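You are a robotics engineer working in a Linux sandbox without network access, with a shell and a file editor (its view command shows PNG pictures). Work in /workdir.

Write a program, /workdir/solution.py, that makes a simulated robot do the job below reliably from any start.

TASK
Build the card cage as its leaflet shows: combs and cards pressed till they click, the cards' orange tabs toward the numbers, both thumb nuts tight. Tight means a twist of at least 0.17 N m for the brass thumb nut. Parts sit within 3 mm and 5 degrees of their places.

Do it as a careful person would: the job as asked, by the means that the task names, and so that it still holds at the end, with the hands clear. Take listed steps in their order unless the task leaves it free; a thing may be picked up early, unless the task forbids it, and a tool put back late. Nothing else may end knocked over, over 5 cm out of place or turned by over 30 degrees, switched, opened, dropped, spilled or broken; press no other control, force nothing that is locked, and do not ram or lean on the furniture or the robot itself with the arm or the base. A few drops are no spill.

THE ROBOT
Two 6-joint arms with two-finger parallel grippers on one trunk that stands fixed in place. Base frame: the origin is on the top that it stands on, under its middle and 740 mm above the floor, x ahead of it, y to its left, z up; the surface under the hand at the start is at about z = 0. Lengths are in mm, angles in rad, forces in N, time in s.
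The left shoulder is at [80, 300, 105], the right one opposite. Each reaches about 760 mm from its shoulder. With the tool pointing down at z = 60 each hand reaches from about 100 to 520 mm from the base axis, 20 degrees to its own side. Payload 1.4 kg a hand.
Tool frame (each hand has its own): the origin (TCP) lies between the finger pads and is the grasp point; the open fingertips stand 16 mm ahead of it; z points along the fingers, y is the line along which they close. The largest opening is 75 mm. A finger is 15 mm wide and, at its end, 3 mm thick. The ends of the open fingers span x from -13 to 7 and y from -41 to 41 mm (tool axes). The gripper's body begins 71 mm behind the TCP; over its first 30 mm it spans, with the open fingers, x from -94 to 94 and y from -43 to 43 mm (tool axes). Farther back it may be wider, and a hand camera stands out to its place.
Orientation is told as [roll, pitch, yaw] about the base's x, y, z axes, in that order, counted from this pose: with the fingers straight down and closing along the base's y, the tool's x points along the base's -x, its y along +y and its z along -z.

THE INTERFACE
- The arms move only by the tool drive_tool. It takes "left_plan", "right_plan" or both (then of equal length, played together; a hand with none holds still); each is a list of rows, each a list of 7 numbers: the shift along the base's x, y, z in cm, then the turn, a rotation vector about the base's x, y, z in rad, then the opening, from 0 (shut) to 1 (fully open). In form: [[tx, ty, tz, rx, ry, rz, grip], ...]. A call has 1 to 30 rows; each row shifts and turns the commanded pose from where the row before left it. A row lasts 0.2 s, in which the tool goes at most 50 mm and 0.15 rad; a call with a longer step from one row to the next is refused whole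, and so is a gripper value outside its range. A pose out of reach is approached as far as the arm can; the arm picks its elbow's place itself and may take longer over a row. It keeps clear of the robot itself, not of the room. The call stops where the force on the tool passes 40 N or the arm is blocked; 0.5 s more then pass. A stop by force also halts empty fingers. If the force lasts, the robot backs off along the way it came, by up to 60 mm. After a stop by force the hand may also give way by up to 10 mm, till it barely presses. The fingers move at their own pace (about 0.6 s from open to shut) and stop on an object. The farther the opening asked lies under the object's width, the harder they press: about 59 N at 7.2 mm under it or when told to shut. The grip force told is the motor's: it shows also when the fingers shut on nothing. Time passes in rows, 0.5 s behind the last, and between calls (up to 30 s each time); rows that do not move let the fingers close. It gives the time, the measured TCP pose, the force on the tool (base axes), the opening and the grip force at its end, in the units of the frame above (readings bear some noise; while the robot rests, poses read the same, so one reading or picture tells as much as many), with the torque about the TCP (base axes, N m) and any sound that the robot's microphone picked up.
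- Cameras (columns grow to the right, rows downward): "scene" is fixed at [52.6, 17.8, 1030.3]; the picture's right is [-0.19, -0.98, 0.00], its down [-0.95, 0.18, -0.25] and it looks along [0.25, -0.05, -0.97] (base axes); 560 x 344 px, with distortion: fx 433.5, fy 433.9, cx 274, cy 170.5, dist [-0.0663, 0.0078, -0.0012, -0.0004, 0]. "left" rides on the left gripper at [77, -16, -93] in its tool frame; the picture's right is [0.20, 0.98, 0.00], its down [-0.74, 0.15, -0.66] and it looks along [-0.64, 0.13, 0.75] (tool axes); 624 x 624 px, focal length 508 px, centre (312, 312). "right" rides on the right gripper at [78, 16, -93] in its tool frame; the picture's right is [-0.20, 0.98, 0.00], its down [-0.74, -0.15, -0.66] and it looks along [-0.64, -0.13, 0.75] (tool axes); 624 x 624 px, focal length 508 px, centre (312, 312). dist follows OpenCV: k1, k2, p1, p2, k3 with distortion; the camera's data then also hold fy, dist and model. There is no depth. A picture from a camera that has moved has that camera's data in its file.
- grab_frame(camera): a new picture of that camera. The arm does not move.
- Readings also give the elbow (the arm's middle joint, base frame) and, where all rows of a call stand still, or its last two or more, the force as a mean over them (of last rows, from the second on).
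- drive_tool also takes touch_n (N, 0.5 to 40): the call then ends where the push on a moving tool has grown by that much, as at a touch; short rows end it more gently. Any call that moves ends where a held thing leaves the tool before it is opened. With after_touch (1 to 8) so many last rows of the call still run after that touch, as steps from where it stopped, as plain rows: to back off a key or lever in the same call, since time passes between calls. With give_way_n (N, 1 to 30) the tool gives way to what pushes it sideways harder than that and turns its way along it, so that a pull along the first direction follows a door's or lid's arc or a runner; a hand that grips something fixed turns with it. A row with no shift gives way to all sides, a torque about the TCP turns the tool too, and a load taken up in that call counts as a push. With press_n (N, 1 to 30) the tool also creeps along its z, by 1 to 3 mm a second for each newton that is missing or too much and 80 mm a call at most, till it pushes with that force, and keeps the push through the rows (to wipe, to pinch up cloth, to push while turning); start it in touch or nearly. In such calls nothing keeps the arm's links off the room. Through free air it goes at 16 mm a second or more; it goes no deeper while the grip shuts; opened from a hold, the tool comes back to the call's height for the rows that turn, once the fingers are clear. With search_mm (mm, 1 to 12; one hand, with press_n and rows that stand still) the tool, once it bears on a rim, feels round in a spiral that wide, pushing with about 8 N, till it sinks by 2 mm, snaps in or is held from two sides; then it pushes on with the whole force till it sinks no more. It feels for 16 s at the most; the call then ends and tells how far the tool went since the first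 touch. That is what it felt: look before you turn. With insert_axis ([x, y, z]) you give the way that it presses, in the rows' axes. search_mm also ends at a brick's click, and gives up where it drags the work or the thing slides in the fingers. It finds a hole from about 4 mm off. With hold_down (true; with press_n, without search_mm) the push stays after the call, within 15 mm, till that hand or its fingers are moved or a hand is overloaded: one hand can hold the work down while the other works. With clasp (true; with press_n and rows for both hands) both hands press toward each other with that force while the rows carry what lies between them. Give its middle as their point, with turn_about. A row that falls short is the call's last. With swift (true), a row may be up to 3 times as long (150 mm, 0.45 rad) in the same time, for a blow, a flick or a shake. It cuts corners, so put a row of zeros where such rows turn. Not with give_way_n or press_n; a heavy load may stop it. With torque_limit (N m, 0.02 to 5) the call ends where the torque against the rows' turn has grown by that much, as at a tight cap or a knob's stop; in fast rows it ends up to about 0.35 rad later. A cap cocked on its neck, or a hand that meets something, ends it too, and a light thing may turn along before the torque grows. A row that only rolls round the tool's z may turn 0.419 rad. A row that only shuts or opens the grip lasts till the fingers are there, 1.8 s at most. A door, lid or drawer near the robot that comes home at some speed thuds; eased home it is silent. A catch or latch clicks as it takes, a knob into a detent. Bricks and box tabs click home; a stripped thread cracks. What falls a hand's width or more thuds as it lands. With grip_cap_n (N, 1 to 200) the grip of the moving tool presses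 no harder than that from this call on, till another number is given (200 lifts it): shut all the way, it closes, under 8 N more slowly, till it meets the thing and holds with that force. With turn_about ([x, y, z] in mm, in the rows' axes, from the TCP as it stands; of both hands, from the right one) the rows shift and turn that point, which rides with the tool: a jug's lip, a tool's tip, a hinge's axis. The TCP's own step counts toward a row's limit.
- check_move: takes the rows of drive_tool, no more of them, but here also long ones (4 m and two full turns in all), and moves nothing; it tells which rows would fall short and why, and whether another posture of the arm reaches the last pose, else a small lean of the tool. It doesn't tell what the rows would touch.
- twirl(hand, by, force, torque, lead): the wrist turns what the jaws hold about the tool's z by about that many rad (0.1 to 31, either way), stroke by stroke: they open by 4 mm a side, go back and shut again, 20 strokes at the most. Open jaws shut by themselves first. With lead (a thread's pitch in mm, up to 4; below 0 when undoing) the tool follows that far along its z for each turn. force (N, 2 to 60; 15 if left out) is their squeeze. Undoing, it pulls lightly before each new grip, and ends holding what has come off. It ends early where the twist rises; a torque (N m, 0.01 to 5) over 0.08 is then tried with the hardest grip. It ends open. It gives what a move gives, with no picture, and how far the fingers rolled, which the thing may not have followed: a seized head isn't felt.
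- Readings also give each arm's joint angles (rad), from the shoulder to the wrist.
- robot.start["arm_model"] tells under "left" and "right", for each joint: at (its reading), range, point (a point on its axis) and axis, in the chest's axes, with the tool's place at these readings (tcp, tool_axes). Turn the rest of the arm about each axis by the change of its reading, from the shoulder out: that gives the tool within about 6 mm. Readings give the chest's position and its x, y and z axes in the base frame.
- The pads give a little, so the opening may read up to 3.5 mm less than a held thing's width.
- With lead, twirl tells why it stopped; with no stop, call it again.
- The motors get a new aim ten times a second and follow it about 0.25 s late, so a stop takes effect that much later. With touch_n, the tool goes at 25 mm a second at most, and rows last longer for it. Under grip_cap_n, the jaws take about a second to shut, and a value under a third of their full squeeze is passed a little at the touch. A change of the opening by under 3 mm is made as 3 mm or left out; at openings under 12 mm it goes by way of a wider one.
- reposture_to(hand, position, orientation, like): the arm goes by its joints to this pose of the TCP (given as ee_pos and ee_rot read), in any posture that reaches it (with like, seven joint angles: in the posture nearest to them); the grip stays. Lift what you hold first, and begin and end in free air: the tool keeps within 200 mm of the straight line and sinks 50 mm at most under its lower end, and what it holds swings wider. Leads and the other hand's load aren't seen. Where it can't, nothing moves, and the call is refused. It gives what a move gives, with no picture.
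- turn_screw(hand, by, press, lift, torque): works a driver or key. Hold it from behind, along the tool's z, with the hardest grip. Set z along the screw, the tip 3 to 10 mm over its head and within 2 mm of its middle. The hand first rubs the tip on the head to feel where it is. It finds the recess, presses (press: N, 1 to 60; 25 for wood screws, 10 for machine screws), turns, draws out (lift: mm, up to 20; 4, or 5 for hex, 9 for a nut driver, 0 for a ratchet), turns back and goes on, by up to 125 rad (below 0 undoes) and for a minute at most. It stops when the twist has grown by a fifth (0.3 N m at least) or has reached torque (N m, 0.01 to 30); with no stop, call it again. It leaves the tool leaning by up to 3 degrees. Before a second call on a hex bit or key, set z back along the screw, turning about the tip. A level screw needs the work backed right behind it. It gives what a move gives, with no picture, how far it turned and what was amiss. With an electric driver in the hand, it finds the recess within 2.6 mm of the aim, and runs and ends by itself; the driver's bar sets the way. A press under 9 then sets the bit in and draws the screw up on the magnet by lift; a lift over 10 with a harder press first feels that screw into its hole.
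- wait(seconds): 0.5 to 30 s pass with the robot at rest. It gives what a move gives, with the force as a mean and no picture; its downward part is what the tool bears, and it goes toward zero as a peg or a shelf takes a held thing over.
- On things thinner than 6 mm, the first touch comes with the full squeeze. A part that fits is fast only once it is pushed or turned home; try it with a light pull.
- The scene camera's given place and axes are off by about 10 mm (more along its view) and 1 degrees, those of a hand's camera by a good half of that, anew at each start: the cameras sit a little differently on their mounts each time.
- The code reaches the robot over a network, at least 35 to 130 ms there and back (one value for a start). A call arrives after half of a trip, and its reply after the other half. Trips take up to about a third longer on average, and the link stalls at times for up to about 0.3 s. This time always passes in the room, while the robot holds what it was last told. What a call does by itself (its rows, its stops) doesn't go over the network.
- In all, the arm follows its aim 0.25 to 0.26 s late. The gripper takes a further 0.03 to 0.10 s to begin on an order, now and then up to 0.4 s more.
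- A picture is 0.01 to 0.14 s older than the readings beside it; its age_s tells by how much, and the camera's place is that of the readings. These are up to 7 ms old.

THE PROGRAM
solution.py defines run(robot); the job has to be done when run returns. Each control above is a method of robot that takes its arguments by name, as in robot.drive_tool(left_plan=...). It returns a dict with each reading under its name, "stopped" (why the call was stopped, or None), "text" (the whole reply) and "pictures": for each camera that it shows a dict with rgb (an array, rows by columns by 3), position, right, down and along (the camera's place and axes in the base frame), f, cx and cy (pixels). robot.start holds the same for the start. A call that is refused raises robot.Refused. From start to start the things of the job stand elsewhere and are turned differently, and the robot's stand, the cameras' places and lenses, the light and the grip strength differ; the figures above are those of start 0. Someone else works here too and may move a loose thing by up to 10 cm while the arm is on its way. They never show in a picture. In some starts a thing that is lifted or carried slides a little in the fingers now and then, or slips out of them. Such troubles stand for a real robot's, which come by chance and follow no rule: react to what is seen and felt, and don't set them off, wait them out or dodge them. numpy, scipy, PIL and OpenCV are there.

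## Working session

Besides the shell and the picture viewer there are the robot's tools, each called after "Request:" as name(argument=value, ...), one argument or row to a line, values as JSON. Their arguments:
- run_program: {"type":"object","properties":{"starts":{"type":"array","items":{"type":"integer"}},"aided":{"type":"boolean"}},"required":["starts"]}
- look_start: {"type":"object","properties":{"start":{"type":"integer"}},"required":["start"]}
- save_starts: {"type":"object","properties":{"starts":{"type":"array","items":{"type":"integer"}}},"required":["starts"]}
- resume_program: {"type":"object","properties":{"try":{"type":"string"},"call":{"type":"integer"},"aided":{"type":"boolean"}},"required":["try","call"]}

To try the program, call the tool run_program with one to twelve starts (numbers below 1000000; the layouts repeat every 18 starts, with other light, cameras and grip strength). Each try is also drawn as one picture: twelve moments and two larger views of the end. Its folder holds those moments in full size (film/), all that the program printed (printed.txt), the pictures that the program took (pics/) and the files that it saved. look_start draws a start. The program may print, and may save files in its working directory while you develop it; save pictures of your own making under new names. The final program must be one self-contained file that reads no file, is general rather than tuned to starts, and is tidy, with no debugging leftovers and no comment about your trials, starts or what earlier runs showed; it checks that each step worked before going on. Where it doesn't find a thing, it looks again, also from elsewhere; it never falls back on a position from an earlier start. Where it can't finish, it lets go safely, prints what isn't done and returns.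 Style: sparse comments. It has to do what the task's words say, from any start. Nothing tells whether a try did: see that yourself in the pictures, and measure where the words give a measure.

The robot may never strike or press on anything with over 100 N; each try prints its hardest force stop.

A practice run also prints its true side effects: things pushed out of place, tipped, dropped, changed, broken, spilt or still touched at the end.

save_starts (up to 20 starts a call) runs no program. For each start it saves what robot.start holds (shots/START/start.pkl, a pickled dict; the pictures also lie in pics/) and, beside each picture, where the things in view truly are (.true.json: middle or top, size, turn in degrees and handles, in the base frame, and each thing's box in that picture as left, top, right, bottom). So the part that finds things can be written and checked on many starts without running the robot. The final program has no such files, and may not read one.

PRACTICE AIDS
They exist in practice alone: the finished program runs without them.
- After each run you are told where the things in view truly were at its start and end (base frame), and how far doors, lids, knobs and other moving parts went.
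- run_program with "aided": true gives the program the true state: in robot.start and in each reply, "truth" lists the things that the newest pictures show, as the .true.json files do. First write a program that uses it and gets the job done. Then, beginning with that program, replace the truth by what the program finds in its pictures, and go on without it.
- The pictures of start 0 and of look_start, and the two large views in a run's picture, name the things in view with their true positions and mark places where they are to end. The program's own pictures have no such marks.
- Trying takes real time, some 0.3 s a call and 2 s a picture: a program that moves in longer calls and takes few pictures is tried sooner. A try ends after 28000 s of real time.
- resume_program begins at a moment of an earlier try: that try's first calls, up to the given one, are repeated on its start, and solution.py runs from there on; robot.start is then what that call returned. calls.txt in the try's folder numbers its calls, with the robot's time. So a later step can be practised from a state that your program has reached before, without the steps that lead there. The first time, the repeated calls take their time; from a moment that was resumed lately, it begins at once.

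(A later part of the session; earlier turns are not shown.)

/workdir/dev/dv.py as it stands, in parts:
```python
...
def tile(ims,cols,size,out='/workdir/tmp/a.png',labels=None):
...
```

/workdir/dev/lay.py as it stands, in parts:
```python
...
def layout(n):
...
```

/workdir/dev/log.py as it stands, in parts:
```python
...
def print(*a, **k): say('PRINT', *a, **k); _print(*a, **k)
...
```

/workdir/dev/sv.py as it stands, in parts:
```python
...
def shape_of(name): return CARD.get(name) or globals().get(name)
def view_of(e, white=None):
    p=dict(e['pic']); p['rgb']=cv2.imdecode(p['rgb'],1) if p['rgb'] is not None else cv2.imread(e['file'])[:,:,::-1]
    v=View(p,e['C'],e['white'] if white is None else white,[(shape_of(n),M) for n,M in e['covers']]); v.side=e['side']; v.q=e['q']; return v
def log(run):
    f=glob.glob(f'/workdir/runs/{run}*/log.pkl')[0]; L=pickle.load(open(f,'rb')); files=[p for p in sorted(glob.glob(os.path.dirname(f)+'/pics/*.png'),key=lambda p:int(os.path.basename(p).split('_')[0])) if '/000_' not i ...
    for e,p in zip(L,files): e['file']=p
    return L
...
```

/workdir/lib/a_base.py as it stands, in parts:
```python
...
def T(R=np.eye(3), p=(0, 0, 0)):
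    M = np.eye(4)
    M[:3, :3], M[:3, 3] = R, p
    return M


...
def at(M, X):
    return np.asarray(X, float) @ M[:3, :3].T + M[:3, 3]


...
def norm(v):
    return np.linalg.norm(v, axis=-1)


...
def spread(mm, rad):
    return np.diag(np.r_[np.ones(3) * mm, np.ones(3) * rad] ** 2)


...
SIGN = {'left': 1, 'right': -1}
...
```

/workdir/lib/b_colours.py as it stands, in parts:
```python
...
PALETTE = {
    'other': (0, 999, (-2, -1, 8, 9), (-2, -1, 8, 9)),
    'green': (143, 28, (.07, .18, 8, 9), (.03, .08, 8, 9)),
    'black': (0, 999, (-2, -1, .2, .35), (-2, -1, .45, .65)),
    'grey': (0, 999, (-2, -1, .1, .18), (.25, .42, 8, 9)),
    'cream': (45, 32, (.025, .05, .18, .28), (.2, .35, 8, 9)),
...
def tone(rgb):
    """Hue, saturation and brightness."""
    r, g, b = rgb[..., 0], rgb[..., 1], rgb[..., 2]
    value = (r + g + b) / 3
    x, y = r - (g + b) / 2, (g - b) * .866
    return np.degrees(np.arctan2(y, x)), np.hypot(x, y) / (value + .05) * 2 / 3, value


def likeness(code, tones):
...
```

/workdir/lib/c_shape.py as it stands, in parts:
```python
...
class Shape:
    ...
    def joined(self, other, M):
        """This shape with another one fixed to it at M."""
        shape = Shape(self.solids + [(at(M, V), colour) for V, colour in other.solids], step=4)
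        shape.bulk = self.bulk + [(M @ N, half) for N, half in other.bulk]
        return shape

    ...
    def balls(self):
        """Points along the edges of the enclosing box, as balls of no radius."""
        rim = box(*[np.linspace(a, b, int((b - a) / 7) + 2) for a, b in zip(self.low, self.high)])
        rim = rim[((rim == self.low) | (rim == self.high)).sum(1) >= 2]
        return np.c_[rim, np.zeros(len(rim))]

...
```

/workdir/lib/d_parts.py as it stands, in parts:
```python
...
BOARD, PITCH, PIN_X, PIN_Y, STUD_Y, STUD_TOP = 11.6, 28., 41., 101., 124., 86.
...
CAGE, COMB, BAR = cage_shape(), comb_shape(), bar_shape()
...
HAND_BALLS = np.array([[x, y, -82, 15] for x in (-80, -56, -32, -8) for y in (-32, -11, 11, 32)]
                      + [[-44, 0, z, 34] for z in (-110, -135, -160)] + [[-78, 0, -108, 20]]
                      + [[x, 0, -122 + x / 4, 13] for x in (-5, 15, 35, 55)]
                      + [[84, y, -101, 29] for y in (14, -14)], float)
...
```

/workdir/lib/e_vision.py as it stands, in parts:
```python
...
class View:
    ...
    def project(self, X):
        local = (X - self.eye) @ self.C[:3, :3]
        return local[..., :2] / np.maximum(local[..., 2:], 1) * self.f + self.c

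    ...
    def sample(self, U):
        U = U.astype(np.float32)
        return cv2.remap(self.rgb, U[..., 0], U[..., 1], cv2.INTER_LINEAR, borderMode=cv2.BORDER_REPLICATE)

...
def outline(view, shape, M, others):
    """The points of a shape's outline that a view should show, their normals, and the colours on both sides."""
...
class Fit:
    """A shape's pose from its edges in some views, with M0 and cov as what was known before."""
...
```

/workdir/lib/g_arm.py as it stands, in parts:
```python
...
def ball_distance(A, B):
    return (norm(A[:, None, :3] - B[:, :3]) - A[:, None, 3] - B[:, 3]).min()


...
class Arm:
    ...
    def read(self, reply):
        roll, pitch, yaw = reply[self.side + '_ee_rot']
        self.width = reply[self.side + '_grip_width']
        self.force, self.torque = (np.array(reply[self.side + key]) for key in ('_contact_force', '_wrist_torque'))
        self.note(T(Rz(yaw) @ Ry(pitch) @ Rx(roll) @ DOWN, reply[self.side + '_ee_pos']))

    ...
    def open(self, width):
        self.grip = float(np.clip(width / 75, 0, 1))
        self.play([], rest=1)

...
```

```bash
cd /workdir; grep -v refine runs/026_start0/dev.txt | cut -c1-200 | sed -n '/CHECKPOINT -1/,$p' | head -210
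```

```text
CHECKPOINT -1 call 89 time 172.6
real time 183 cpu 63
> fit [89] t=173 real=185 comb [ 273. -111.   18.] 
> take [89] t=173 real=186 comb [ 273. -111.   18.] r 0.3 G[ 0 -3 35] z[ 0.   0.2 -1. ] sp24
> reach_for [90] t=205 real=198 comb [ 273. -111.   18.] r 0.3 G[ 0 -3 35] z[ 0.   0.2 -1. ] sp24
  pic 40 [93] right comb 162/173 [ 1.3 -0.3  0.1  0.   0.1  0.2] cage 
  pic 41 [97] right comb 149/157 [-0.2  0.4 -0.6  0.3 -0.  -0.1] cage 
< reach_for widths [75.0, 11.2] [ 274.5 -111.2   17.9]
      truth guide comb [302.0, -95.0, 18.0] -85.0 0
      truth guide comb [264.0, -112.0, 18.0] -91.0 0
  pic 42 [103] right comb 67/72 [-0.   0.5 -0.4  0.3 -0.1 -0.3] cage 
< take widths [75.0, 11.2] [ 276.6 -110.8   56.5]
      truth guide comb [302.0, -95.0, 18.0] -85.0 0
      truth guide comb [263.0, -111.0, 57.0] -91.0 0
> insert [103] t=219 real=211 right 
  pic 43 [106] left comb None cage err [-4.4  0.4 27.   0.2  0.3 -0.3]
  pic 44 [107] right comb 73/76 [-0.1  0.   0.  -0.   0.1  0.2] cage err [-3.1 -0.  26.9 -0.   0.4 -0.3]
  pic 45 [112] left comb None cage err [ 0.9  0.3 15.9  0.3 -0.2  0.2]
  pic 46 [113] right comb 67/76 [-0.  -0.1  0.1 -0.  -0.   0. ] cage err [ 1.3  1.5 15.6  0.1 -0.2  0.1]
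  pic 47 [118] left comb None cage err [ 1.2 -0.4 14.9  0.1  0.2 -0.1]
  pic 48 [119] right comb 66/76 [-0.  0. -0. -0.  0.  0.] cage err [ 2.1  0.2 15.1 -0.1  0.2 -0. ]
  pic 49 [123] left comb None cage err [-0.2  0.4 15.3 -0.   0.1  0.1]
  pic 50 [124] right comb 68/76 [-0.  -0.1  0.1 -0.  -0.   0. ] cage err [ 1.4 -0.1 14.9 -0.1  0.1  0. ]
> enter [124] t=237 real=237  
   [125] right drive_tool ["stopped in row 8 (right hand): the force on the tool changed by as much as was asked; the commanded pose now lies on the row's line, as far along as t"] [-0.9 -1.  -0.6]
  pic 51 [126] left comb None cage err [-1.8  0.8  0.6  0.3  0.2  0.1]
  pic 52 [127] right comb 64/76 [ 0.   0.1 -0.1  0.1 -0.   0. ] cage err [-0.4  0.4  0.5  0.2  0.1  0.1]
< enter widths [75.0, 11.2] [ 471.2 -106.7   29.7]
      truth guide comb [459.0, -110.0, 31.0] -90.0 0
> press [127] t=240 real=241 right
    push 10 F [ 3.   1.3 13.7] T [ 0.08  0.04 -0.06] [-2.1 -1.3 -1.6  0.   0.4 -0.1]
   [129] right drive_tool ['heard: snap'] [ 1.2  1.5 14.2]
    push 16 F [ 1.2  1.5 14.2] T [-0.14  0.16 -0.06] [-1.1 -1.1 -2.4  0.1  0.3 -0.2]
    push 3 F [-2.  -1.  -1.1] T [-0.01  0.03  0.03] [-0.8  0.4 -0.8  0.3  0.1 -0. ]
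  pic 53 [134] left comb None cage err [-0.8  0.4 -0.8  0.3  0.1 -0. ]
  pic 54 [135] right comb 89/104 [ 0.3 -0.8  0.9 -0.3  0.4 -0.1] cage err [-0.5 -0.3  0.  -0.   0.5 -0.1]
< insert widths [75.0, 24.2] [ 471.2 -107.4   29.2]
      truth guide comb [459.0, -110.0, 30.0] -90.0 0
CHECKPOINT 0 call 135 time 249.3
real time 252 cpu 68
> fit [135] t=249 real=252 comb [314. -94.  18.] 
> take [135] t=249 real=252 comb [314. -94.  18.] r 0.4 G[ 0 -3 35] z[ 0.   0.2 -1. ] sp24
> reach_for [136] t=253 real=254 comb [314. -94.  18.] r 0.4 G[ 0 -3 35] z[ 0.   0.2 -1. ] sp24
  pic 55 [139] right comb 185/193 [ 0.3 -1.5  1.6 -0.4 -0.1  0.1] cage 
  pic 56 [144] right comb 142/151 [-0.1  0.8 -0.9  0.4 -0.  -0.1] cage 
< reach_for widths [75.0, 11.2] [314.6 -95.   18.3]
      truth guide comb [303.0, -95.0, 18.0] -84.0 1
      truth guide comb [459.0, -110.0, 30.0] -90.0 0
  pic 57 [152] right comb 75/75 [-0.7  1.1  0.1  0.   0.7  0.1] cage 
< take widths [75.0, 11.2] [316.8 -93.7  54.2]
      truth guide comb [304.0, -95.0, 54.0] -85.0 1
      truth guide comb [459.0, -110.0, 30.0] -90.0 0
> insert [152] t=268 real=267 right 
  pic 58 [155] left comb 114/141 [ 0.2  1.4  0.9  0.1 -0.1  0.4] cage err [-3.   0.6 29.8  0.1 -0.4 -0.1]
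  pic 59 [156] right comb 67/73 [-0.1 -0.7 -0.7 -0.1  0.3 -0.3] cage err [-2.2  0.5 29.2 -0.   0.1 -0.3]
  pic 60 [161] left comb 116/166 [ 0.4  0.3  0.4 -0.1 -0.   0.1] cage err [ 0.9  0.6 15.2 -0.  -0.1  0.1]
  pic 61 [162] right comb 71/75 [-0.  -0.2 -0.2  0.  -0.  -0. ] cage err [ 1.7  0.6 14.9 -0.1 -0.1  0.2]
  pic 62 [166] left comb 109/158 [ 0.6  0.2  0.7 -0.  -0.   0. ] cage err [ 0.3 -0.  16.1  0.2 -0.1 -0.1]
  pic 63 [167] right comb 67/73 [-0.1 -0.2 -0.2  0.  -0.  -0. ] cage err [ 1.5  0.1 15.9  0.1 -0.2 -0.1]
  pic 64 [170] left comb 113/163 [ 0.4  0.1  0.4  0.  -0.   0. ] cage err [-0.1 -0.2 15.8  0.2 -0.1 -0. ]
  pic 65 [171] right comb 65/69 [-0.1 -0.1 -0.2  0.  -0.  -0. ] cage err [ 1.  -0.2 15.3  0.1 -0.1 -0.1]
> enter [171] t=282 real=289  
   [172] right drive_tool ["stopped in row 8 (right hand): the force on the tool changed by as much as was asked; the commanded pose now lies on the row's line, as far along as t"] [-0.5 -1.2  3. ]
  pic 66 [173] left comb 187/202 [ 0.5 -0.7  0.5  0.1 -0.  -0. ] cage err [-1.2  0.2  2.   0.1 -0.1  0.2]
  pic 67 [174] right comb 64/72 [-0.   0.  -0.1  0.  -0.   0. ] cage err [ 0.1 -0.   1.7  0.1 -0.1  0.1]
< enter widths [75.0, 11.2] [ 389.6 -108.    30.9]
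      truth guide comb [377.0, -110.0, 31.0] -90.0 0
      truth guide comb [459.0, -110.0, 30.0] -90.0 0
> press [174] t=285 real=295 right
    push 10 F [ 0.9  0.1 10.7] T [0.18 0.19 0.03] [-1.6 -1.  -0.  -0.2  0.4 -0. ]
   [176] right drive_tool ['heard: snap'] [ 1.5  0.5 15.5]
    push 16 F [ 1.5  0.5 15.5] T [0.12 0.05 0.01] [-1.8 -0.5 -1.5 -0.   0.4  0.1]
    push 3 F [3.9 0.1 1.7] T [-0.14  0.42  0.05] [-1.2  0.4  0.4  0.2  0.2  0.1]
  pic 68 [181] left comb 198/218 [ 0.5 -0.2  0.1 -0.1  0.   0.1] cage err [-0.7  0.1  0.5  0.1  0.2  0.2]
  pic 69 [182] right comb 114/120 [ 0.9 -0.2 -0.4 -0.1  0.3 -0.1] cage err [ 0.  -0.1  0.   0.1  0.5  0. ]
< insert widths [75.0, 24.2] [ 389.8 -108.    29.2]
      truth guide comb [377.0, -110.0, 30.0] -90.0 0
      truth guide comb [459.0, -110.0, 30.0] -90.0 0
CHECKPOINT 1 call 182 time 294.2
real time 306 cpu 71
> fit [182] t=294 real=306 red card [ 433. -391.   36.] 
> take [182] t=294 real=306 red card [ 433. -391.   36.] r 0.3 G[-7  0 62] z[ 0.3  0.  -0.9] sp24
> reach_for [183] t=298 real=308 red card [ 433. -391.   36.] r 0.3 G[-7  0 62] z[ 0.3  0.  -0.9] sp24
  pic 70 [186] right red card 76/108 [-1.4 -0.2 -1.2 -0.1  0.2 -0. ]  
  pic 71 [189] right red card 107/132 [-0.6  0.1  0.1  0.1  0.1 -0. ]  
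< reach_for widths [75.0, 0.5] [ 431.8 -390.9   34.8]
      truth power card [418.0, -391.0, 37.0] -90.0 1
  pic 72 [195] right red card 78/131 [-0.  -0.  -0.6 -0.1  1.1  0. ]  
< take widths [75.0, 0.5] [ 432.8 -390.    71.1]
      truth power card [418.0, -392.0, 74.0] -90.0 1
> insert [195] t=311 real=319 right 
  pic 73 [198] left red card 141/160 [ 1.  -0.2 -0.1 -0.5 -1.1  0.5] cage err [ 0.4 -1.6 38.2 -0.9 -1.   0. ]
  pic 74 [199] right red card None cage err [ 0.3 -2.  38.1 -0.9 -1.   0. ]
  pic 75 [204] left red card 146/160 [ 0.9 -0.5 -0.1 -0.   0.  -0.1] cage err [ 0.5 -0.1 25.9  0.1  0.1  0.1]
  pic 76 [205] right red card None cage err [ 0.3 -0.9 25.6  0.   0.1  0. ]
  pic 77 [210] left red card 120/142 [ 0.5 -0.2  0.1 -0.  -0.1 -0. ] cage err [ 0.8  0.1 11.6  0.2 -0.2 -0.2]
  pic 78 [211] right red card None cage err [ 0.5 -0.2 11.3  0.2 -0.2 -0.1]
> enter [211] t=329 real=342  
   [212] right drive_tool ["stopped in row 6 (right hand): the force on the tool changed by as much as was asked; the commanded pose now lies on the row's line, as far along as t"] [-3.  -2.3 -2.3]
  pic 79 [213] left red card 92/108 [ 0.7  0.   0.5  0.3 -0.1  0. ] cage err [ 0.8  0.5  4.2  0.2 -0.1  0. ]
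  pic 80 [214] right red card None cage err [ 0.7 -0.1  4.2  0.2 -0.1  0. ]
< enter widths [75.0, 0.5] [430.3 -24.4  53.2]
      truth power card [419.0, -27.0, 54.0] -90.0 0
> press [214] t=331 real=347 right
    push 10 F [ 0.5  0.1 10.3] T [ 0.06 -0.16  0.02] [-1.4 -2.4 -1.  -0.2  0.2  0.1]
   [216] right drive_tool ['heard: snap'] [-0.4  2.3 16.2]
    push 16 F [-0.4  2.3 16.2] T [ 0.04 -0.37 -0.03] [-1.5 -2.8 -3.9 -0.4  0.6 -0.1]
    push 3 F [ 0.5  0.6 -4.7] T [ 0.02 -0.1   0.  ] [-0.4 -0.3 -0.7 -0.1  0.2 -0.1]
    push 3 F [-0.4 -1.1  4.3] T [ 0.02 -0.07  0.01] [-1.2  0.4 -2.  -0.1  0.2  0. ]
  pic 81 [222] left red card 107/117 [ 1.2  0.1  0.9  0.7 -0.  -0.1] cage err [-0.1  0.5 -1.1  0.5  0.2 -0. ]
  pic 82 [223] right red card 48/89 [-0.1 -0.2 -0.1 -0.3  0.1 -0.2] cage err [-0.1  0.3 -1.2  0.3  0.3 -0.2]
< insert widths [75.0, 13.5] [429.7 -24.1  47.9]
      truth power card [418.0, -27.0, 49.0] -90.0 0
CHECKPOINT 2 call 223 time 342.2
real time 360 cpu 74
> fit [223] t=342 real=360 black card [429.  82.  36.] 
> take [223] t=342 real=360 black card [429.  82.  36.] l 0.5 G[-10   0  62] z[ 0.5  0.  -0.9] sp24
> reach_for [224] t=346 real=361 black card [429.  82.  36.] l 0.5 G[-10   0  62] z[ 0.5  0.  -0.9] sp24
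  pic 83 [227] left black card 58/75 [ 0.6 -0.3 -1.8  0.3  0.5 -0.1] cage 
  pic 84 [232] left black card 63/81 [ 0.3  0.7  0.2  0.3 -0.2  0.1] cage 
< reach_for widths [0.5, 13.5] [429.9  81.6  34.3]
      truth processor card [418.0, 79.0, 37.0] -90.0 1
  pic 85 [241] left black card 48/59 [-0.3  0.6 -0.3  0.1  0.4 -0.4] cage 
< take widths [0.5, 13.5] [431.9  80.8  71.2]
      truth processor card [420.0, 78.0, 73.0] -90.0 1
> insert [241] t=364 real=378 left 
  pic 86 [244] right black card 123/135 [-1.1 -1.4  1.3 -0.1 -0.7  0.4] cage err [-0.2  1.  41.1 -0.5 -1.3 -0.1]
  pic 87 [245] left black card None  err [ 0.2  1.1 41.7 -0.4 -1.3 -0. ]
   [246] left drive_tool ['left hand out of reach, approached as far as the arm can: row 1 (row 1: the arm would meet the other arm; short by 3.0 mm and 0.0 rad)'] [-1.6  1.2 -0.2]
   [247] left drive_tool ['left hand out of reach, approached as far as the arm can: row 1 (row 1: the arm would meet the other arm; short by 7.0 mm and 0.017 rad)'] [-0.1  0.1  0.2]
   [248] left drive_tool ['left hand out of reach, approached as far as the arm can: row 1 (row 1: the arm would meet the other arm; short by 7.0 mm and 0.017 rad)'] [-0.4  0.1 -0.6]
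   [249] left drive_tool ['left hand out of reach, approached as far as the arm can: row 1 (row 1: the arm would meet the other arm; short by 7.0 mm and 0.017 rad)'] [-0.9  0.8 -0.2]
  pic 88 [250] right black card 140/152 [ 0.  -0.4  0.3  0.2  0.   0. ] cage err [-0.1  0.9 41.3 -0.3 -1.3 -0.1]
  pic 89 [251] left black card None  err [ 0.2  1.  42.  -0.2 -1.3 -0. ]
   [252] left drive_tool ['left hand out of reach, approached as far as the arm can: row 1 (row 1: the arm would meet the other arm; short by 4.0 mm and 0.0 rad)'] [-0.4  0.4  1.2]
   [253] left drive_tool ['left hand out of reach, approached as far as the arm can: row 1 (row 1: the arm would meet the other arm; short by 7.0 mm and 0.017 rad)'] [ 0.2  1.6 -0.5]
   [254] left drive_tool ['left hand out of reach, approached as far as the arm can: row 1 (row 1: the arm would meet the other arm; short by 8.0 mm and 0.017 rad)'] [-0.8  0.6 -0.3]
   [255] left drive_tool ['left hand out of reach, approached as far as the arm can: row 1 (row 1: the arm would meet the other arm; short by 8.0 mm and 0.017 rad)'] [0.1 0.1 0.2]
  pic 90 [256] right black card 121/134 [-0.  -0.5  0.  -0.1  0.   0.1] cage err [-0.   0.7 41.3 -0.4 -1.3 -0. ]
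  pic 91 [257] left black card None  err [ 0.2  0.8 41.9 -0.3 -1.2  0. ]
   [258] left drive_tool ['left hand out of reach, approached as far as the arm can: row 1 (row 1: the arm would meet the other arm; short by 3.0 mm and 0.0 rad)'] [-0.7  0.6 -0.1]
   [259] left drive_tool ['left hand out of reach, approached as far as the arm can: row 1 (row 1: the arm would meet the other arm; short by 7.0 mm and 0.017 rad)'] [-0.3  0.4 -0.3]
   [260] left drive_tool ['left hand out of reach, approached as far as the arm can: row 1 (row 1: the arm would meet the other arm; short by 7.0 mm and 0.017 rad)'] [-0.9  0.2 -0.1]
   [261] left drive_tool ['left hand out of reach, approached as far as the arm can: row 1 (row 1: the arm would meet the other arm; short by 7.0 mm and 0.017 rad)'] [-1.1  0.2 -0.7]
  pic 92 [262] right black card 119/132 [ 0.  -0.4  0.  -0.1  0.1  0. ] cage err [-0.   0.6 41.2 -0.4 -1.3 -0. ]
  pic 93 [263] left black card None  err [ 0.3  0.8 41.8 -0.3 -1.2  0. ]
   [264] left drive_tool ['left hand out of reach, approached as far as the arm can: row 1 (row 1: the arm would meet the other arm; short by 4.0 mm and 0.0 rad)'] [-0.9  0.6 -0.4]
   [265] left drive_tool ['left hand out of reach, approached as far as the arm can: row 1 (row 1: the arm would meet the other arm; short by 7.0 mm and 0.017 rad)'] [-0.4  0.4 -0.1]
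   [266] left drive_tool ['left hand out of reach, approached as far as the arm can: row 1 (row 1: the arm would meet the other arm; short by 7.0 mm and 0.017 rad)'] [-1.   0.  -0.4]
   [267] left drive_tool ['left hand out of reach, approached as far as the arm can: row 1 (row 1: the arm would meet the other arm; short by 7.0 mm and 0.017 rad)'] [-0.6 -0.3 -1. ]
  pic 94 [268] right black card 143/153 [ 0.1 -0.   0.   0.1 -0.   0. ] cage err [-0.   0.9 41.1 -0.3 -1.2  0. ]
  pic 95 [269] left black card None  err [ 0.4  1.  41.8 -0.2 -1.2  0. ]
   [270] left drive_tool ['left hand out of reach, approached as far as the arm can: row 1 (row 1: the arm would meet the other arm; short by 3.0 mm and 0.0 rad)'] [-0.7  0.3  0. ]
   [271] left drive_tool ['left hand out of reach, approached as far as the arm can: row 1 (row 1: the arm would meet the other arm; short by 7.0 mm and 0.017 rad)'] [-0.8 -0.1  0.3]
   [272] left drive_tool ['left hand out of reach, approached as far as the arm can: row 1 (row 1: the arm would meet the other arm; short by 7.0 mm and 0.017 rad)'] [-0.8  0.4 -1.2]
   [273] left drive_tool ['left hand out of reach, approached as far as the arm can: row 1 (row 1: the arm would meet the other arm; short by 7.0 mm and 0.017 rad)'] [ 0.7  0.4 -0.2]
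  pic 96 [274] right black card 122/130 [ 0.1 -0.4  0.  -0.1 -0.  -0. ] cage err [ 0.1  0.7 41.1 -0.4 -1.2  0. ]
  pic 97 [275] left black card None  err [ 0.5  0.8 41.8 -0.3 -1.2  0. ]
   [276] left drive_tool ['left hand out of reach, approached as far as the arm can: row 1 (row 1: the arm would meet the other arm; short by 3.0 mm and 0.0 rad)'] [-1.2  0.8  0. ]
   [277] left drive_tool ['left hand out of reach, approached as far as the arm can: row 1 (row 1: the arm would meet the other arm; short by 7.0 mm and 0.017 rad)'] [-0.7  0.7 -1.1]
   [278] left drive_tool ['left hand out of reach, approached as far as the arm can: row 1 (row 1: the arm would meet the other arm; short by 7.0 mm and 0.017 rad)'] [ 0.6  0.5 -0.7]
   [279] left drive_tool ['left hand out of reach, approached as far as the arm can: row 1 (row 1: the arm would meet the other arm; short by 7.0 mm and 0.017 rad)'] [ 0.8 -0.1 -0.8]
  pic 98 [280] right black card 115/130 [ 0.1 -0.3 -0.  -0.1 -0.   0. ] cage err [ 0.1  0.6 41.  -0.4 -1.2  0.1]
  pic 99 [281] left black card None  err [ 0.5  0.7 41.6 -0.3 -1.2  0.1]
   [282] left drive_tool ['left hand out of reach, approached as far as the arm can: row 1 (row 1: the arm would meet the other arm; short by 4.0 mm and 0.0 rad)'] [-0.9  0.8 -1.3]
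   [283] left drive_tool ['left hand out of reach, approached as far as the arm can: row 1 (row 1: the arm would meet the other arm; short by 8.0 mm and 0.017 rad)'] [-0.6  0.3 -0.4]
   [284] left drive_tool ['left hand out of reach, approached as far as the arm can: row 1 (row 1: the arm would meet the other arm; short by 7.0 mm and 0.017 rad)'] [ 0.1  1.1 -0.6]
   [285] left drive_tool ['left hand out of reach, approached as far as the arm can: row 1 (row 1: the arm would meet the other arm; short by 6.0 mm and 0.017 rad)'] [-0.8  0.3  0.1]
  pic 100 [286] right black card 117/130 [ 0.3 -0.4  0.3 -0.1  0.  -0. ] cage err [ 0.1  0.7 40.9 -0.5 -1.2  0. ]
  pic 101 [287] left black card None  err [ 0.7  0.6 41.9 -0.4 -1.2  0.1]
< insert TROUBLE the black card does not line up
< insert widths [0.5, 13.5] [430.  -51.4  90.9]
      truth processor card [417.0, -54.0, 91.0] -90.0 1
< fit TROUBLE the black card does not line up
> recover [287] t=397 real=424
PRINT trying again: the black card does not line up
> fit [287] t=397 real=424 black card [430. -51.  91.] 
> insert [287] t=397 real=424 left 
   [290] right drive_tool ['right hand out of reach, approached as far as the arm can: row 17 (row 17: the arm would meet the other arm; short by 5.0 mm and 0.035 rad)'] [-1.6 -0.8 -1.1]
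  pic 102 [291] right black card 134/141 [-0.1  0.2 -0.6  0.3  0.   0.1] cage err [-1.   0.8 36.1  0.4  0.2  0.1]
  pic 103 [292] left black card None  err [-0.4  1.  36.7  0.5  0.2  0.1]
   [293] left drive_tool ['left hand out of reach, approached as far as the arm can: row 1 (row 1: the arm would meet the other arm; short by 3.0 mm and 0.0 rad)'] [ 0.4 -0.1  0.6]
   [294] left drive_tool ['left hand out of reach, approached as far as the arm can: row 1 (row 1: the arm would meet the other arm; short by 5.0 mm and 0.0 rad)'] [ 0.8 -0.6 -0.7]
   [295] left drive_tool ['left hand out of reach, approached as far as the arm can: row 1 (row 1: the arm would meet the other arm; short by 5.0 mm and 0.0 rad)'] [ 0.2 -0.2  0.5]
   [296] left drive_tool ['left hand out of reach, approached as far as the arm can: row 1 (row 1: the arm would meet the other arm; short by 5.0 mm and 0.0 rad)'] [ 1.2 -0.9  0.1]
  pic 104 [297] right black card 125/131 [ 0.  -0.1 -0.  -0.1  0.   0. ] cage err [-1.1  0.7 36.1  0.3  0.2  0.1]
  pic 105 [298] left black card None  err [-0.5  1.  36.6  0.4  0.2  0.1]
   [299] left drive_tool ['left hand out of reach, approached as far as the arm can: row 1 (row 1: the arm would meet the other arm; short by 3.0 mm and 0.0 rad)'] [ 0.2 -0.8  0. ]
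   [300] left drive_tool ['left hand out of reach, approached as far as the arm can: row 1 (row 1: the arm would meet the other arm; short by 5.0 mm and 0.0 rad)'] [ 0.3 -0.2  0.2]
   [301] left drive_tool ['left hand out of reach, approached as far as the arm can: row 1 (row 1: the arm would meet the other arm; short by 4.0 mm and 0.0 rad)'] [-0.1 -0.7  0.3]
   [302] left drive_tool ['left hand out of reach, approached as far as the arm can: row 1 (row 1: the arm would meet the other arm; short by 5.0 mm and 0.0 rad)'] [-0.3 -0.3  0. ]
  pic 106 [303] right black card 148/154 [0.  0.1 0.  0.1 0.  0. ] cage err [-1.1  1.  36.   0.5  0.2  0.1]
  pic 107 [304] left black card None  err [-0.5  1.2 36.5  0.5  0.2  0.1]
   [305] left drive_tool ['left hand out of reach, approached as far as the arm can: row 1 (row 1: the arm would meet the other arm; short by 4.0 mm and 0.0 rad)'] [ 0.4  0.3 -1.2]
   [306] left drive_tool ['left hand out of reach, approached as far as the arm can: row 1 (row 1: the arm would meet the other arm; short by 4.0 mm and 0.0 rad)'] [ 0.4 -0.1 -0.9]
   [307] left drive_tool ['left hand out of reach, approached as far as the arm can: row 1 (row 1: the arm would meet the other arm; short by 5.0 mm and 0.0 rad)'] [ 0.  -0.9  0.7]
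   [308] left drive_tool ['left hand out of reach, approached as far as the arm can: row 1 (row 1: the arm would meet the other arm; short by 4.0 mm and 0.0 rad)'] [ 0.7  0.  -0.1]
  pic 108 [309] right black card 133/140 [ 0.1 -0.1 -0.1 -0.   0.   0. ] cage err [-1.1  1.  36.   0.5  0.2  0.1]
  pic 109 [310] left black card None  err [-0.4  1.2 36.4  0.5  0.2  0.2]
   [311] left drive_tool ['left hand out of reach, approached as far as the arm can: row 2 (row 2: the arm would meet the other arm; short by 3.0 mm and 0.0 rad)'] [ 0.   0.2 -0.1]
   [312] left drive_tool ['left hand out of reach, approached as far as the arm can: row 1 (row 1: the arm would meet the other arm; short by 5.0 mm and 0.0 rad)'] [-0.8 -0.3 -0.2]
   [313] left drive_tool ['left hand out of reach, approached as far as the arm can: row 1 (row 1: the arm would meet the other arm; short by 5.0 mm and 0.0 rad)'] [0.8 0.7 0.1]
   [314] left drive_tool ['left hand out of reach, approached as far as the arm can: row 1 (row 1: the arm would meet the other arm; short by 4.0 mm and 0.0 rad)'] [ 0.2 -0.4  0.2]
  pic 110 [315] right black card 124/131 [ 0.  -0.1  0.  -0.1  0.   0. ] cage err [-1.1  0.9 35.9  0.4  0.2  0.1]
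  pic 111 [316] left black card None  err [-0.6  1.1 36.5  0.5  0.2  0.2]
   [317] left drive_tool ['left hand out of reach, approached as far as the arm can: row 1 (row 1: the arm would meet the other arm; short by 3.0 mm and 0.0 rad)'] [ 0.1  0.2 -0.1]
   [318] left drive_tool ['left hand out of reach, approached as far as the arm can: row 1 (row 1: the arm would meet the other arm; short by 5.0 mm and 0.0 rad)'] [ 0.1 -0.4 -0.9]
   [319] left drive_tool ['left hand out of reach, approached as far as the arm can: row 1 (row 1: the arm would meet the other arm; short by 5.0 mm and 0.0 rad)'] [-0.5  0.4 -0.2]
   [320] left drive_tool ['left hand out of reach, approached as far as the arm can: row 1 (row 1: the arm would meet the other arm; short by 4.0 mm and 0.0 rad)'] [ 0.6 -1.2 -0.1]
  pic 112 [321] right black card 125/132 [ 0.  0. -0. -0.  0.  0.] cage err [-1.   1.  35.9  0.4  0.2  0.1]
```

```bash
cd /workdir && cat > dev/pv.py <<'EOF'
"pv.py RUN cols size idx[:zoom].. : logged pictures with the outline of the part in work (green found / magenta not)"
exec(open('/workdir/dev/sv.py').read())
def scene(e):
    cage=CAGE
    for x in (PIN_X,-PIN_X)[:e.get('combs',0)]: cage=cage.joined(COMB,T(p=[x,0,0]))
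    return [(cage if n=='CAGE' else shape_of(n),M,w) for n,M,w in e['things']]
def shot(e,zoom=0,all_=False):
    v=view_of(e); S=scene(e); sc=3 if zoom else 2
    im=cv2.resize(np.clip(v.rgb[:,:,::-1]*135,0,255).astype(np.uint8),None,fx=sc,fy=sc,interpolation=cv2.INTER_CUBIC); c=None
    for k,(s,M,w) in enumerate(S):
        if w or all_ and len(s.P):
            f=Fit(s,M,spread(.01,1e-4),[v],[(a,b) for j,(a,b,_) in enumerate(S) if j!=k],(3,))
            if w: c=v.project(at(M,s.middle)); print(f.found,f.count,end='; ')
            if id(v) in f.trace:
                V,N,r,ww,P=f.trace[id(v)]
                for u,x in zip(V,ww): cv2.circle(im,tuple(np.rint((u+.5)*sc-.5).astype(int)),2,(0,255,0) if x>.5 else (255,0,255),-1)
    if zoom and c is not None: im=cv2.getRectSubPix(im,(zoom*sc,zoom*sc),tuple(np.clip(c,zoom/2,624-zoom/2)*sc))
    return np.ascontiguousarray(im[::-1,::-1])
if sys.argv[0].endswith('pv.py'):
    L=log(sys.argv[1]); A=[a.rstrip('a').split(':')+[0] for a in sys.argv[4:]]
    tile([shot(L[int(a[0])],int(a[1]),s.endswith('a')) for a,s in zip(A,sys.argv[4:])],int(sys.argv[2]),int(sys.argv[3]),labels=sys.argv[4:])
EOF
python3 dev/pv.py 026_start0 3 520 43 47 51 74 78 87
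cat > dev/t13.py <<'EOF'
exec(open('/workdir/dev/lay.py').read()); exec(open('/workdir/dev/sv.py').read().split('\n',2)[2])
c,parts=layout(0)
for run in ('026_start0','026_start1'):
    L=log(run); last=None
    for a,b in zip(L,L[1:]):
        if a['side']!=b['side'] and b['n']==a['n']+1 and b['held']:
            A={e['side']:e for e in (a,b)}
            l,r=(c.arms[k].balls(A[s]['q'],A[s]['width']) for k,s in enumerate(SIGN))
            d=np.array([[ball_distance(x,y) for y in (r[1],r[2])] for x in (l[1],l[2])]).round()
            H=[np.r_[[0]*(len(x)-len(HAND_BALLS)),np.arange(len(HAND_BALLS))+1] for x in (l[2],r[2])]
            D=norm(l[2][:,None,:3]-r[2][:,:3])-l[2][:,None,3]-r[2][:,3]; i,j=np.unravel_index(D.argmin(),D.shape)
            if last is None or abs(d-last).max()>4: print(run,a['n'],d.ravel(),H[0][i],H[1][j],A['left']['q'],A['right']['q'])
            last=d
EOF
python3 dev/t13.py; grep -h "would meet" runs/026_start*/dev.txt | awk '{print $1,$2}' | tr '\n' ' ' | cut -c1-900
```

```text
8 210; 9 209; 4 161; 29 134; 27 109; 2 69; 026_start0 106 [123. 185.  66. 104.] 0 4 [-0.91  0.09  0.02  0.85  0.11 -0.59] [ 0.44  0.74 -0.57  1.38  0.2  -1.13]
026_start0 112 [124. 192.  64. 108.] 0 4 [-0.91  0.09  0.02  0.85  0.11 -0.59] [ 0.44  0.74 -0.54  1.33  0.2  -1.14]
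026_start0 126 [124. 198.  61. 109.] 0 4 [-0.91  0.09  0.02  0.85  0.11 -0.59] [ 0.44  0.74 -0.47  1.27  0.2  -1.14]
026_start0 155 [ 77. 159.  47.  73.] 0 4 [-1.2   0.23 -0.24  1.17  0.39 -0.49] [ 0.53  0.39 -0.03  1.15  0.18 -1.03]
026_start0 161 [ 77. 169.  44.  79.] 0 4 [-1.2   0.23 -0.24  1.17  0.39 -0.49] [ 0.53  0.41  0.    1.1   0.18 -1.04]
026_start0 173 [ 76. 175.  39.  82.] 0 4 [-1.2   0.23 -0.24  1.17  0.39 -0.49] [ 0.53  0.41  0.05  1.05  0.18 -1.04]
026_start0 198 [161. 175.  75.  76.] 0 12 [-0.39 -0.18  0.34  0.78 -0.46  1.96] [ 0.67  0.59 -0.49  1.23 -0.21  0.63]
026_start0 204 [166. 180.  77.  79.] 0 12 [-0.39 -0.18  0.34  0.78 -0.46  1.96] [ 0.66  0.59 -0.45  1.19 -0.19  0.62]
026_start0 210 [166. 183.  76.  84.] 0 12 [-0.39 -0.18  0.34  0.78 -0.46  1.96] [ 0.66  0.59 -0.38  1.13 -0.19  0.63]
026_start0 244 [100.  48. 113.  46.] 1 0 [-0.85  0.74 -0.73  1.21  0.38 -0.76] [ 0.19  0.35 -0.36  1.48  0.56 -1.52]
026_start0 291 [104.  51. 117.  55.] 1 0 [-0.84  0.78 -0.78  1.25  0.37 -0.76] [ 0.18  0.33 -0.34  1.47  0.55 -1.48]
026_start1 114 [ 82. 178.  40.  95.] 0 4 [-1.02  0.13 -0.12  1.08  0.33 -0.41] [ 0.56  0.8  -0.67  1.34  0.15 -1.01]
026_start1 120 [ 85. 188.  40. 101.] 0 4 [-1.02  0.13 -0.12  1.08  0.33 -0.41] [ 0.55  0.8  -0.63  1.29  0.17 -1.02]
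026_start1 123 [ 86. 196.  38. 106.] 0 4 [-1.02  0.13 -0.12  1.08  0.33 -0.41] [ 0.55  0.8  -0.57  1.24  0.17 -1.02]
026_start1 174 [ 96. 150.  41.  77.] 0 4 [-1.03 -0.19  0.26  0.89  0.19 -0.78] [ 0.75  0.62 -0.37  1.28  0.03 -0.83]
026_start1 179 [ 96. 155.  39.  80.] 0 4 [-1.03 -0.19  0.25  0.89  0.19 -0.78] [ 0.75  0.63 -0.33  1.24  0.02 -0.83]
026_start1 182 [ 96. 162.  35.  85.] 0 4 [-1.03 -0.19  0.25  0.89  0.19 -0.78] [ 0.75  0.63 -0.28  1.19  0.02 -0.83]
026_start1 209 [132. 148.  59.  72.] 0 19 [-0.24 -0.   -0.03  1.22 -0.49  1.72] [ 0.77  0.75 -0.79  1.35 -0.26  0.74]
026_start1 215 [132. 154.  61.  75.] 0 19 [-0.24 -0.   -0.03  1.22 -0.49  1.72] [ 0.77  0.74 -0.7   1.28 -0.25  0.74]
026_start1 218 [134. 160.  66.  80.] 0 19 [-0.24 -0.   -0.03  1.22 -0.49  1.72] [ 0.77  0.72 -0.62  1.2  -0.25  0.74]
026_start1 250 [ 94.  43. 108.  52.] 5 0 [-0.74  0.64 -0.58  1.23  0.24 -0.76] [ 0.33  0.36 -0.36  1.38  0.53 -1.4 ]
026_start1 304 [105.  47. 119.  59.] 19 0 [-0.73  0.62 -0.44  1.09  0.24 -0.76] [ 0.33  0.36 -0.36  1.38  0.53 -1.4 ]
026_start1 311 [ 95.  44. 109.  53.] 5 0 [-0.73  0.65 -0.59  1.24  0.23 -0.75] [ 0.33  0.34 -0.34  1.36  0.53 -1.39]
026_start1 380 [101.  45. 116.  57.] 19 0 [-0.74  0.64 -0.49  1.14  0.24 -0.77] [ 0.33  0.33 -0.32  1.35  0.52 -1.38]
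026_start1 423 [ 93.  42. 106.  52.] 5 0 [-0.74  0.67 -0.62  1.26  0.25 -0.76] [ 0.33  0.34 -0.33  1.36  0.53 -1.39]
026_start1 441 [104.  48. 119.  59.] 19 0 [-0.74  0.62 -0.44  1.09  0.24 -0.76] [ 0.33  0.34 -0.34  1.36  0.53 -1.39]
026_start1 494 [ 91.  40. 104.  50.] 5 0 [-0.74  0.66 -0.6   1.25  0.25 -0.77] [ 0.34  0.34 -0.33  1.35  0.52 -1.38]
026_start1 532 [102.  45. 116.  56.] 19 0 [-0.73  0.63 -0.45  1.11  0.23 -0.76] [ 0.34  0.34 -0.33  1.35  0.52 -1.38]
[246] left [247] left [248] left [249] left [252] left [253] left [254] left [255] left [258] left [259] left [260] left [261] left [264] left [265] left [266] left [267] left [270] left [271] left [272] left [273] left [276] left [277] left [278] left [279] left [282] left [283] left [284] left [285] left [290] right [293] left [294] left [295] left [296] left [299] left [300] left [301] left [302] left [305] left [306] left [307] left [308] left [311] left [312] left [313] left [314] left [317] left [318] left [319] left [320] left [323] left [324] left [325] left [326] left [329] left [330] left [331] left [332] left [341] left [342] left [343] left [344] left [347] left [348] left [349] left [350] left [353] left [354] left [355] left [356] left [359] left [360] left [361] left [362] left [365] left [366] left [367] left [368] left [372] left [373] left [374] left [377] left [378] le
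```

View /workdir/tmp/a.png

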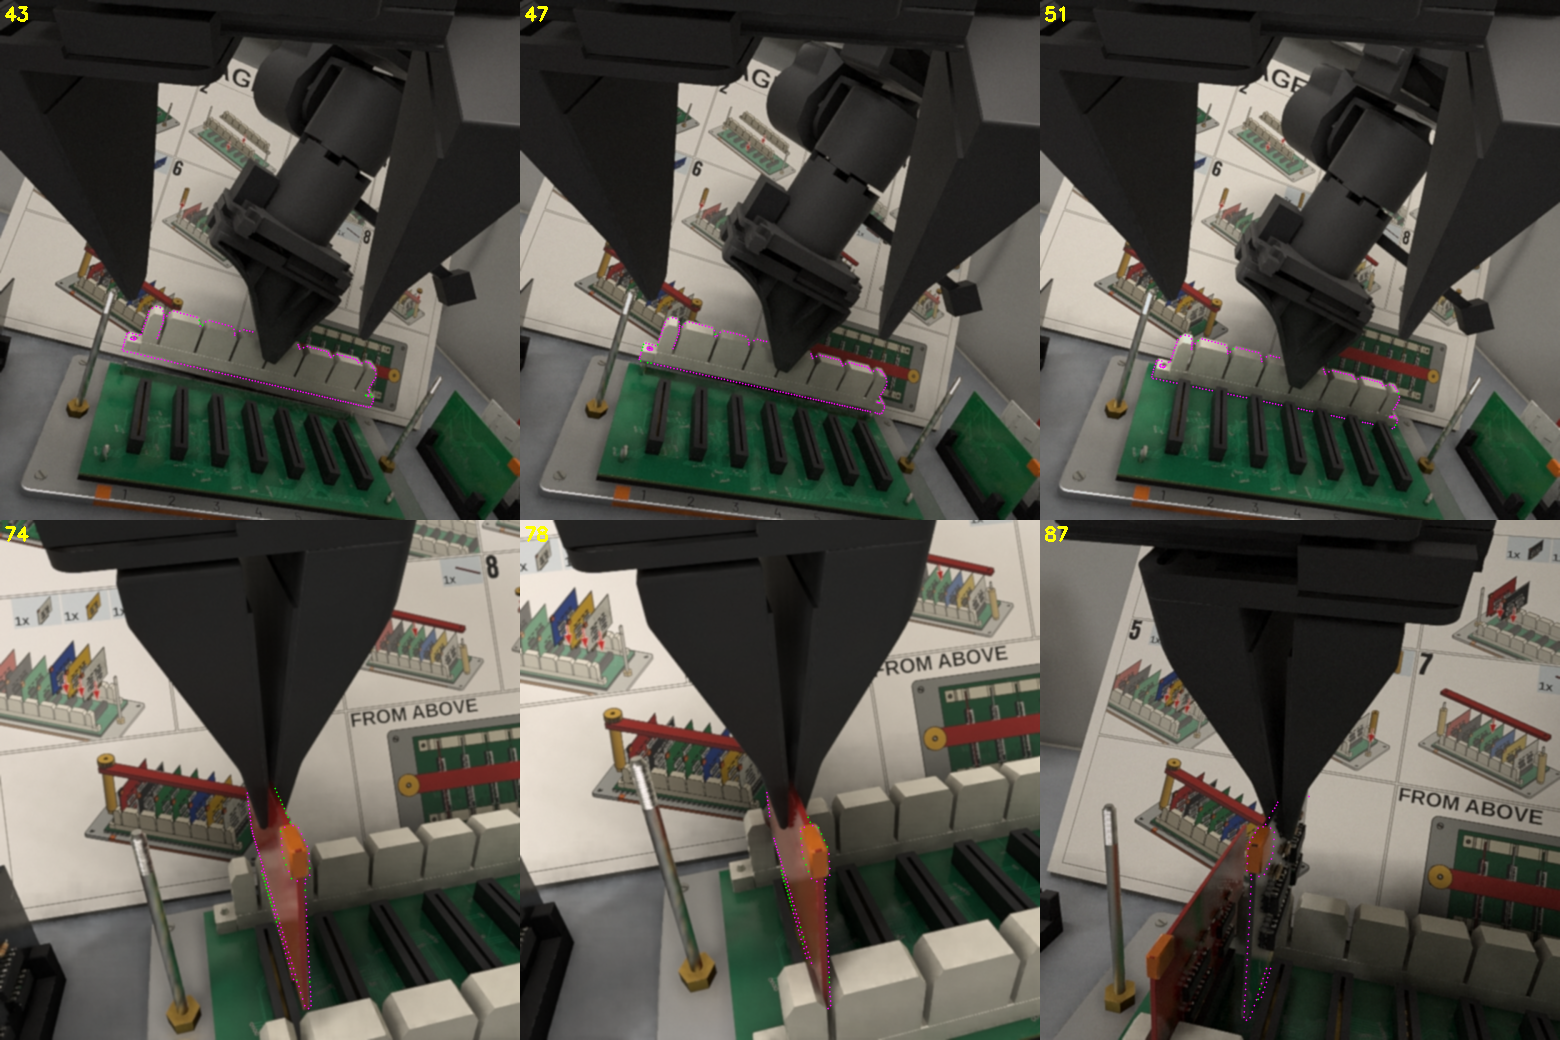

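```bash
cd /workdir && cat > dev/t14.py <<'EOF'
exec(open('/workdir/dev/pv.py').read())
names=list(PALETTE)
L=log(sys.argv[1])
for k in map(int,sys.argv[2:]):
    e=L[k]; v=view_of(e); S=scene(e); j=[w for _,_,w in S].index(True); s,M,_=S[j]; O=[(a,b) for i,(a,b,_) in enumerate(S) if i!=j]
    f=Fit(s,M,spread(1,.005),[v],O,(5,3)); M=f.M
    i,N,ins,outs=outline(v,s,M,O); U=v.project(at(M,s.P[i])); print(k,e['white'],f.found,f.count)
    for a,b in set(zip(ins,outs)):
        r=(ins==a)&(outs==b); ti,to=(tone(v.sample((U+d*N)[r][:,None])[:,0]) for d in (-2.5,2.5))
        print('   ',names[a],names[b],r.sum(),'in',*[np.percentile(x,[15,50,85]) for x in ti],'%.2f'%likeness(a,ti).mean(),'out',*[np.percentile(x,[15,50,85]) for x in to],'%.2f'%likeness(b,to).mean())
EOF
python3 dev/t14.py 026_start0 47 51 74 87; python3 - <<'EOF'
import re,collections
for r in ('026_start0','026_start1'):
    c=collections.defaultdict(list)
    for l in open(f'/workdir/runs/{r}/dev.txt'):
        m=re.match(r'  pic (\d+) \[\d+\] (\w+) ([a-z ]+?) (None|\d+/\d+)',l)
        if m: c[m[2],m[3]].append('-' if m[4]=='None' else str(min(9,int(eval(m[4])*10))))
    for k,v in c.items(): print(r,k,''.join(v)[:70])
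EOF
```

```text
47 [157.07 151.76 147.47] 27 203
    cream paper 189 in [42.36 46.39 56.49] [0.08 0.09 0.1 ] [0.45 0.72 1.14] 1.00 out [26.   44.82 68.04] [0.06 0.09 0.15] [0.17 0.47 0.8 ] 0.28
    cream other 19 in [41.43 42.84 47.22] [0.08 0.08 0.1 ] [0.6  1.27 1.46] 1.00 out [42.22 43.36 46.82] [0.09 0.1  0.11] [0.6  0.8  0.84] 1.00
    cream grey 3 in [39.19 40.87 45.07] [0.08 0.08 0.09] [0.53 0.56 0.59] 1.00 out [40.57 42.2  50.56] [0.07 0.08 0.08] [0.48 0.49 0.52] 1.00
51 [157.07 151.76 147.47] 81 164
    cream paper 93 in [42.57 44.15 51.28] [0.08 0.09 0.1 ] [0.73 1.01 1.4 ] 0.97 out [36.81 42.25 92.31] [0.06 0.09 0.16] [0.24 0.62 0.81] 0.43
    cream other 12 in [41.84 47.13 60.8 ] [0.06 0.08 0.09] [0.89 1.43 1.57] 1.00 out [39.58 42.42 45.24] [0.11 0.12 0.13] [0.6  0.79 0.85] 1.00
    cream green 55 in [58.12 64.41 69.84] [0.08 0.08 0.1 ] [0.38 0.47 0.67] 0.93 out [136.5  139.24 141.62] [0.32 0.36 0.39] [0.21 0.26 0.39] 1.00
    cream grey 4 in [43.71 46.79 54.85] [0.09 0.1  0.1 ] [0.59 0.74 0.91] 1.00 out [37.13 45.69 64.3 ] [0.06 0.07 0.08] [0.57 0.59 0.62] 1.00
74 [131.71 134.75 131.83] 57 134
    other green 13 in [13.68 19.03 24.15] [0.43 0.5  0.54] [0.42 0.44 0.47] 1.00 out [39.92 52.83 80.47] [0.13 0.15 0.18] [0.21 0.23 0.25] 0.00
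    red other 32 in [ 2.76 12.68 14.89] [0.29 0.48 0.75] [0.42 0.5  0.71] 0.58 out [11.43 30.19 33.74] [0.19 0.23 0.41] [0.29 0.46 0.65] 1.00
    other cream 15 in [20.52 21.88 23.4 ] [0.26 0.27 0.28] [0.65 0.67 0.7 ] 1.00 out [43.64 46.18 47.67] [0.11 0.11 0.12] [0.43 0.5  0.57] 1.00
    orange cream 3 in [21.38 22.13 22.15] [0.58 0.62 0.63] [0.57 0.58 0.61] 1.00 out [26.08 40.09 40.24] [0.13 0.14 0.19] [0.45 0.47 0.51] 0.87
    red paper 22 in [ 7.9   9.87 11.45] [0.23 0.43 0.5 ] [0.41 0.48 0.56] 0.65 out [ 26.24  38.71 119.96] [0.08 0.11 0.27] [0.22 0.37 0.53] 0.11
    orange red 10 in [19.27 19.86 21.31] [0.44 0.51 0.62] [0.63 0.8  0.82] 0.89 out [ 5.46  9.17 10.53] [0.3  0.37 0.49] [0.53 0.66 0.79] 0.63
    red green 22 in [2.73 3.04 4.74] [0.53 0.56 0.65] [0.43 0.44 0.45] 0.98 out [ 33.73 102.83 131.35] [0.17 0.2  0.27] [0.18 0.27 0.33] 0.41
    orange paper 7 in [21.7  22.14 22.57] [0.58 0.64 0.68] [0.64 0.73 0.77] 1.00 out [29.06 36.17 36.37] [0.09 0.09 0.11] [0.67 0.81 0.88] 0.81
    red cream 9 in [ 2.78  3.06 14.46] [0.26 0.64 0.65] [0.45 0.46 0.73] 0.68 out [32.95 34.85 36.05] [0.12 0.13 0.15] [0.31 0.44 0.69] 0.89
87 [157.07 151.76 147.47] 13 70
    other green 8 in [ 74.73  90.61 100.38] [0.1  0.24 0.26] [0.17 0.21 0.25] 1.00 out [117.52 119.38 123.55] [0.18 0.19 0.21] [0.11 0.12 0.13] 0.72
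    black cream 10 in [ 9.21 27.14 34.64] [0.02 0.04 0.05] [0.2  0.21 0.21] 1.00 out [32.8  40.31 56.71] [0.12 0.15 0.16] [0.13 0.18 0.26] 0.15
    black green 16 in [ 42.7   53.66 114.61] [0.03 0.04 0.16] [0.21 0.22 0.23] 0.88 out [ 80.32  94.17 117.6 ] [0.1  0.14 0.17] [0.12 0.13 0.17] 0.14
    black other 12 in [ 25.76  89.18 143.41] [0.05 0.19 0.41] [0.08 0.13 0.18] 0.57 out [ 34.96  68.67 101.98] [0.06 0.16 0.27] [0.11 0.17 0.22] 1.00
    orange red 5 in [21.32 22.05 22.41] [0.57 0.64 0.67] [0.47 0.5  0.54] 1.00 out [15.85 17.17 22.16] [0.21 0.23 0.24] [0.49 0.51 0.52] 0.00
    orange black 10 in [20.07 20.75 21.77] [0.31 0.34 0.54] [0.45 0.6  0.63] 0.38 out [33.69 36.26 41.29] [0.08 0.08 0.1 ] [0.47 0.56 0.69] 0.44
    black paper 4 in [ 5.14 27.08 49.91] [0.05 0.19 0.38] [0.13 0.17 0.21] 0.56 out [ 3.79 21.35 53.44] [0.08 0.35 0.67] [0.44 0.49 0.53] 0.05
    orange paper 5 in [20.3  21.55 26.15] [0.37 0.56 0.66] [0.44 0.55 0.58] 0.73 out [20.94 34.1  40.96] [0.37 0.55 0.61] [0.43 0.48 0.54] 0.00
026_start0 ('right', 'cage') 999998--8---9-9--9
026_start0 ('left', 'cage') 999998--6-----9-
026_start0 ('right', 'comb') 999988888999999989
026_start0 ('left', 'comb') ------866699
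026_start0 ('right', 'red card') 785----5
026_start0 ('left', 'red card') 89889
026_start0 ('left', 'black card') 778--------------------------------------------------------7
026_start0 ('right', 'black card') 99999989999999999999999999999999999999999999999999999999
026_start1 ('right', 'cage') 999899-9-----------8886
026_start1 ('left', 'cage') 999999---987--9-9-7-878
026_start1 ('right', 'comb') 99999595799989
026_start1 ('left', 'comb') 787799989799
026_start1 ('right', 'red card') 78767-66
026_start1 ('left', 'red card') 99889
026_start1 ('left', 'black card') 888---------------------------------------------------
026_start1 ('right', 'black card') 98988888989999989999786667777989886666666999999987-
```

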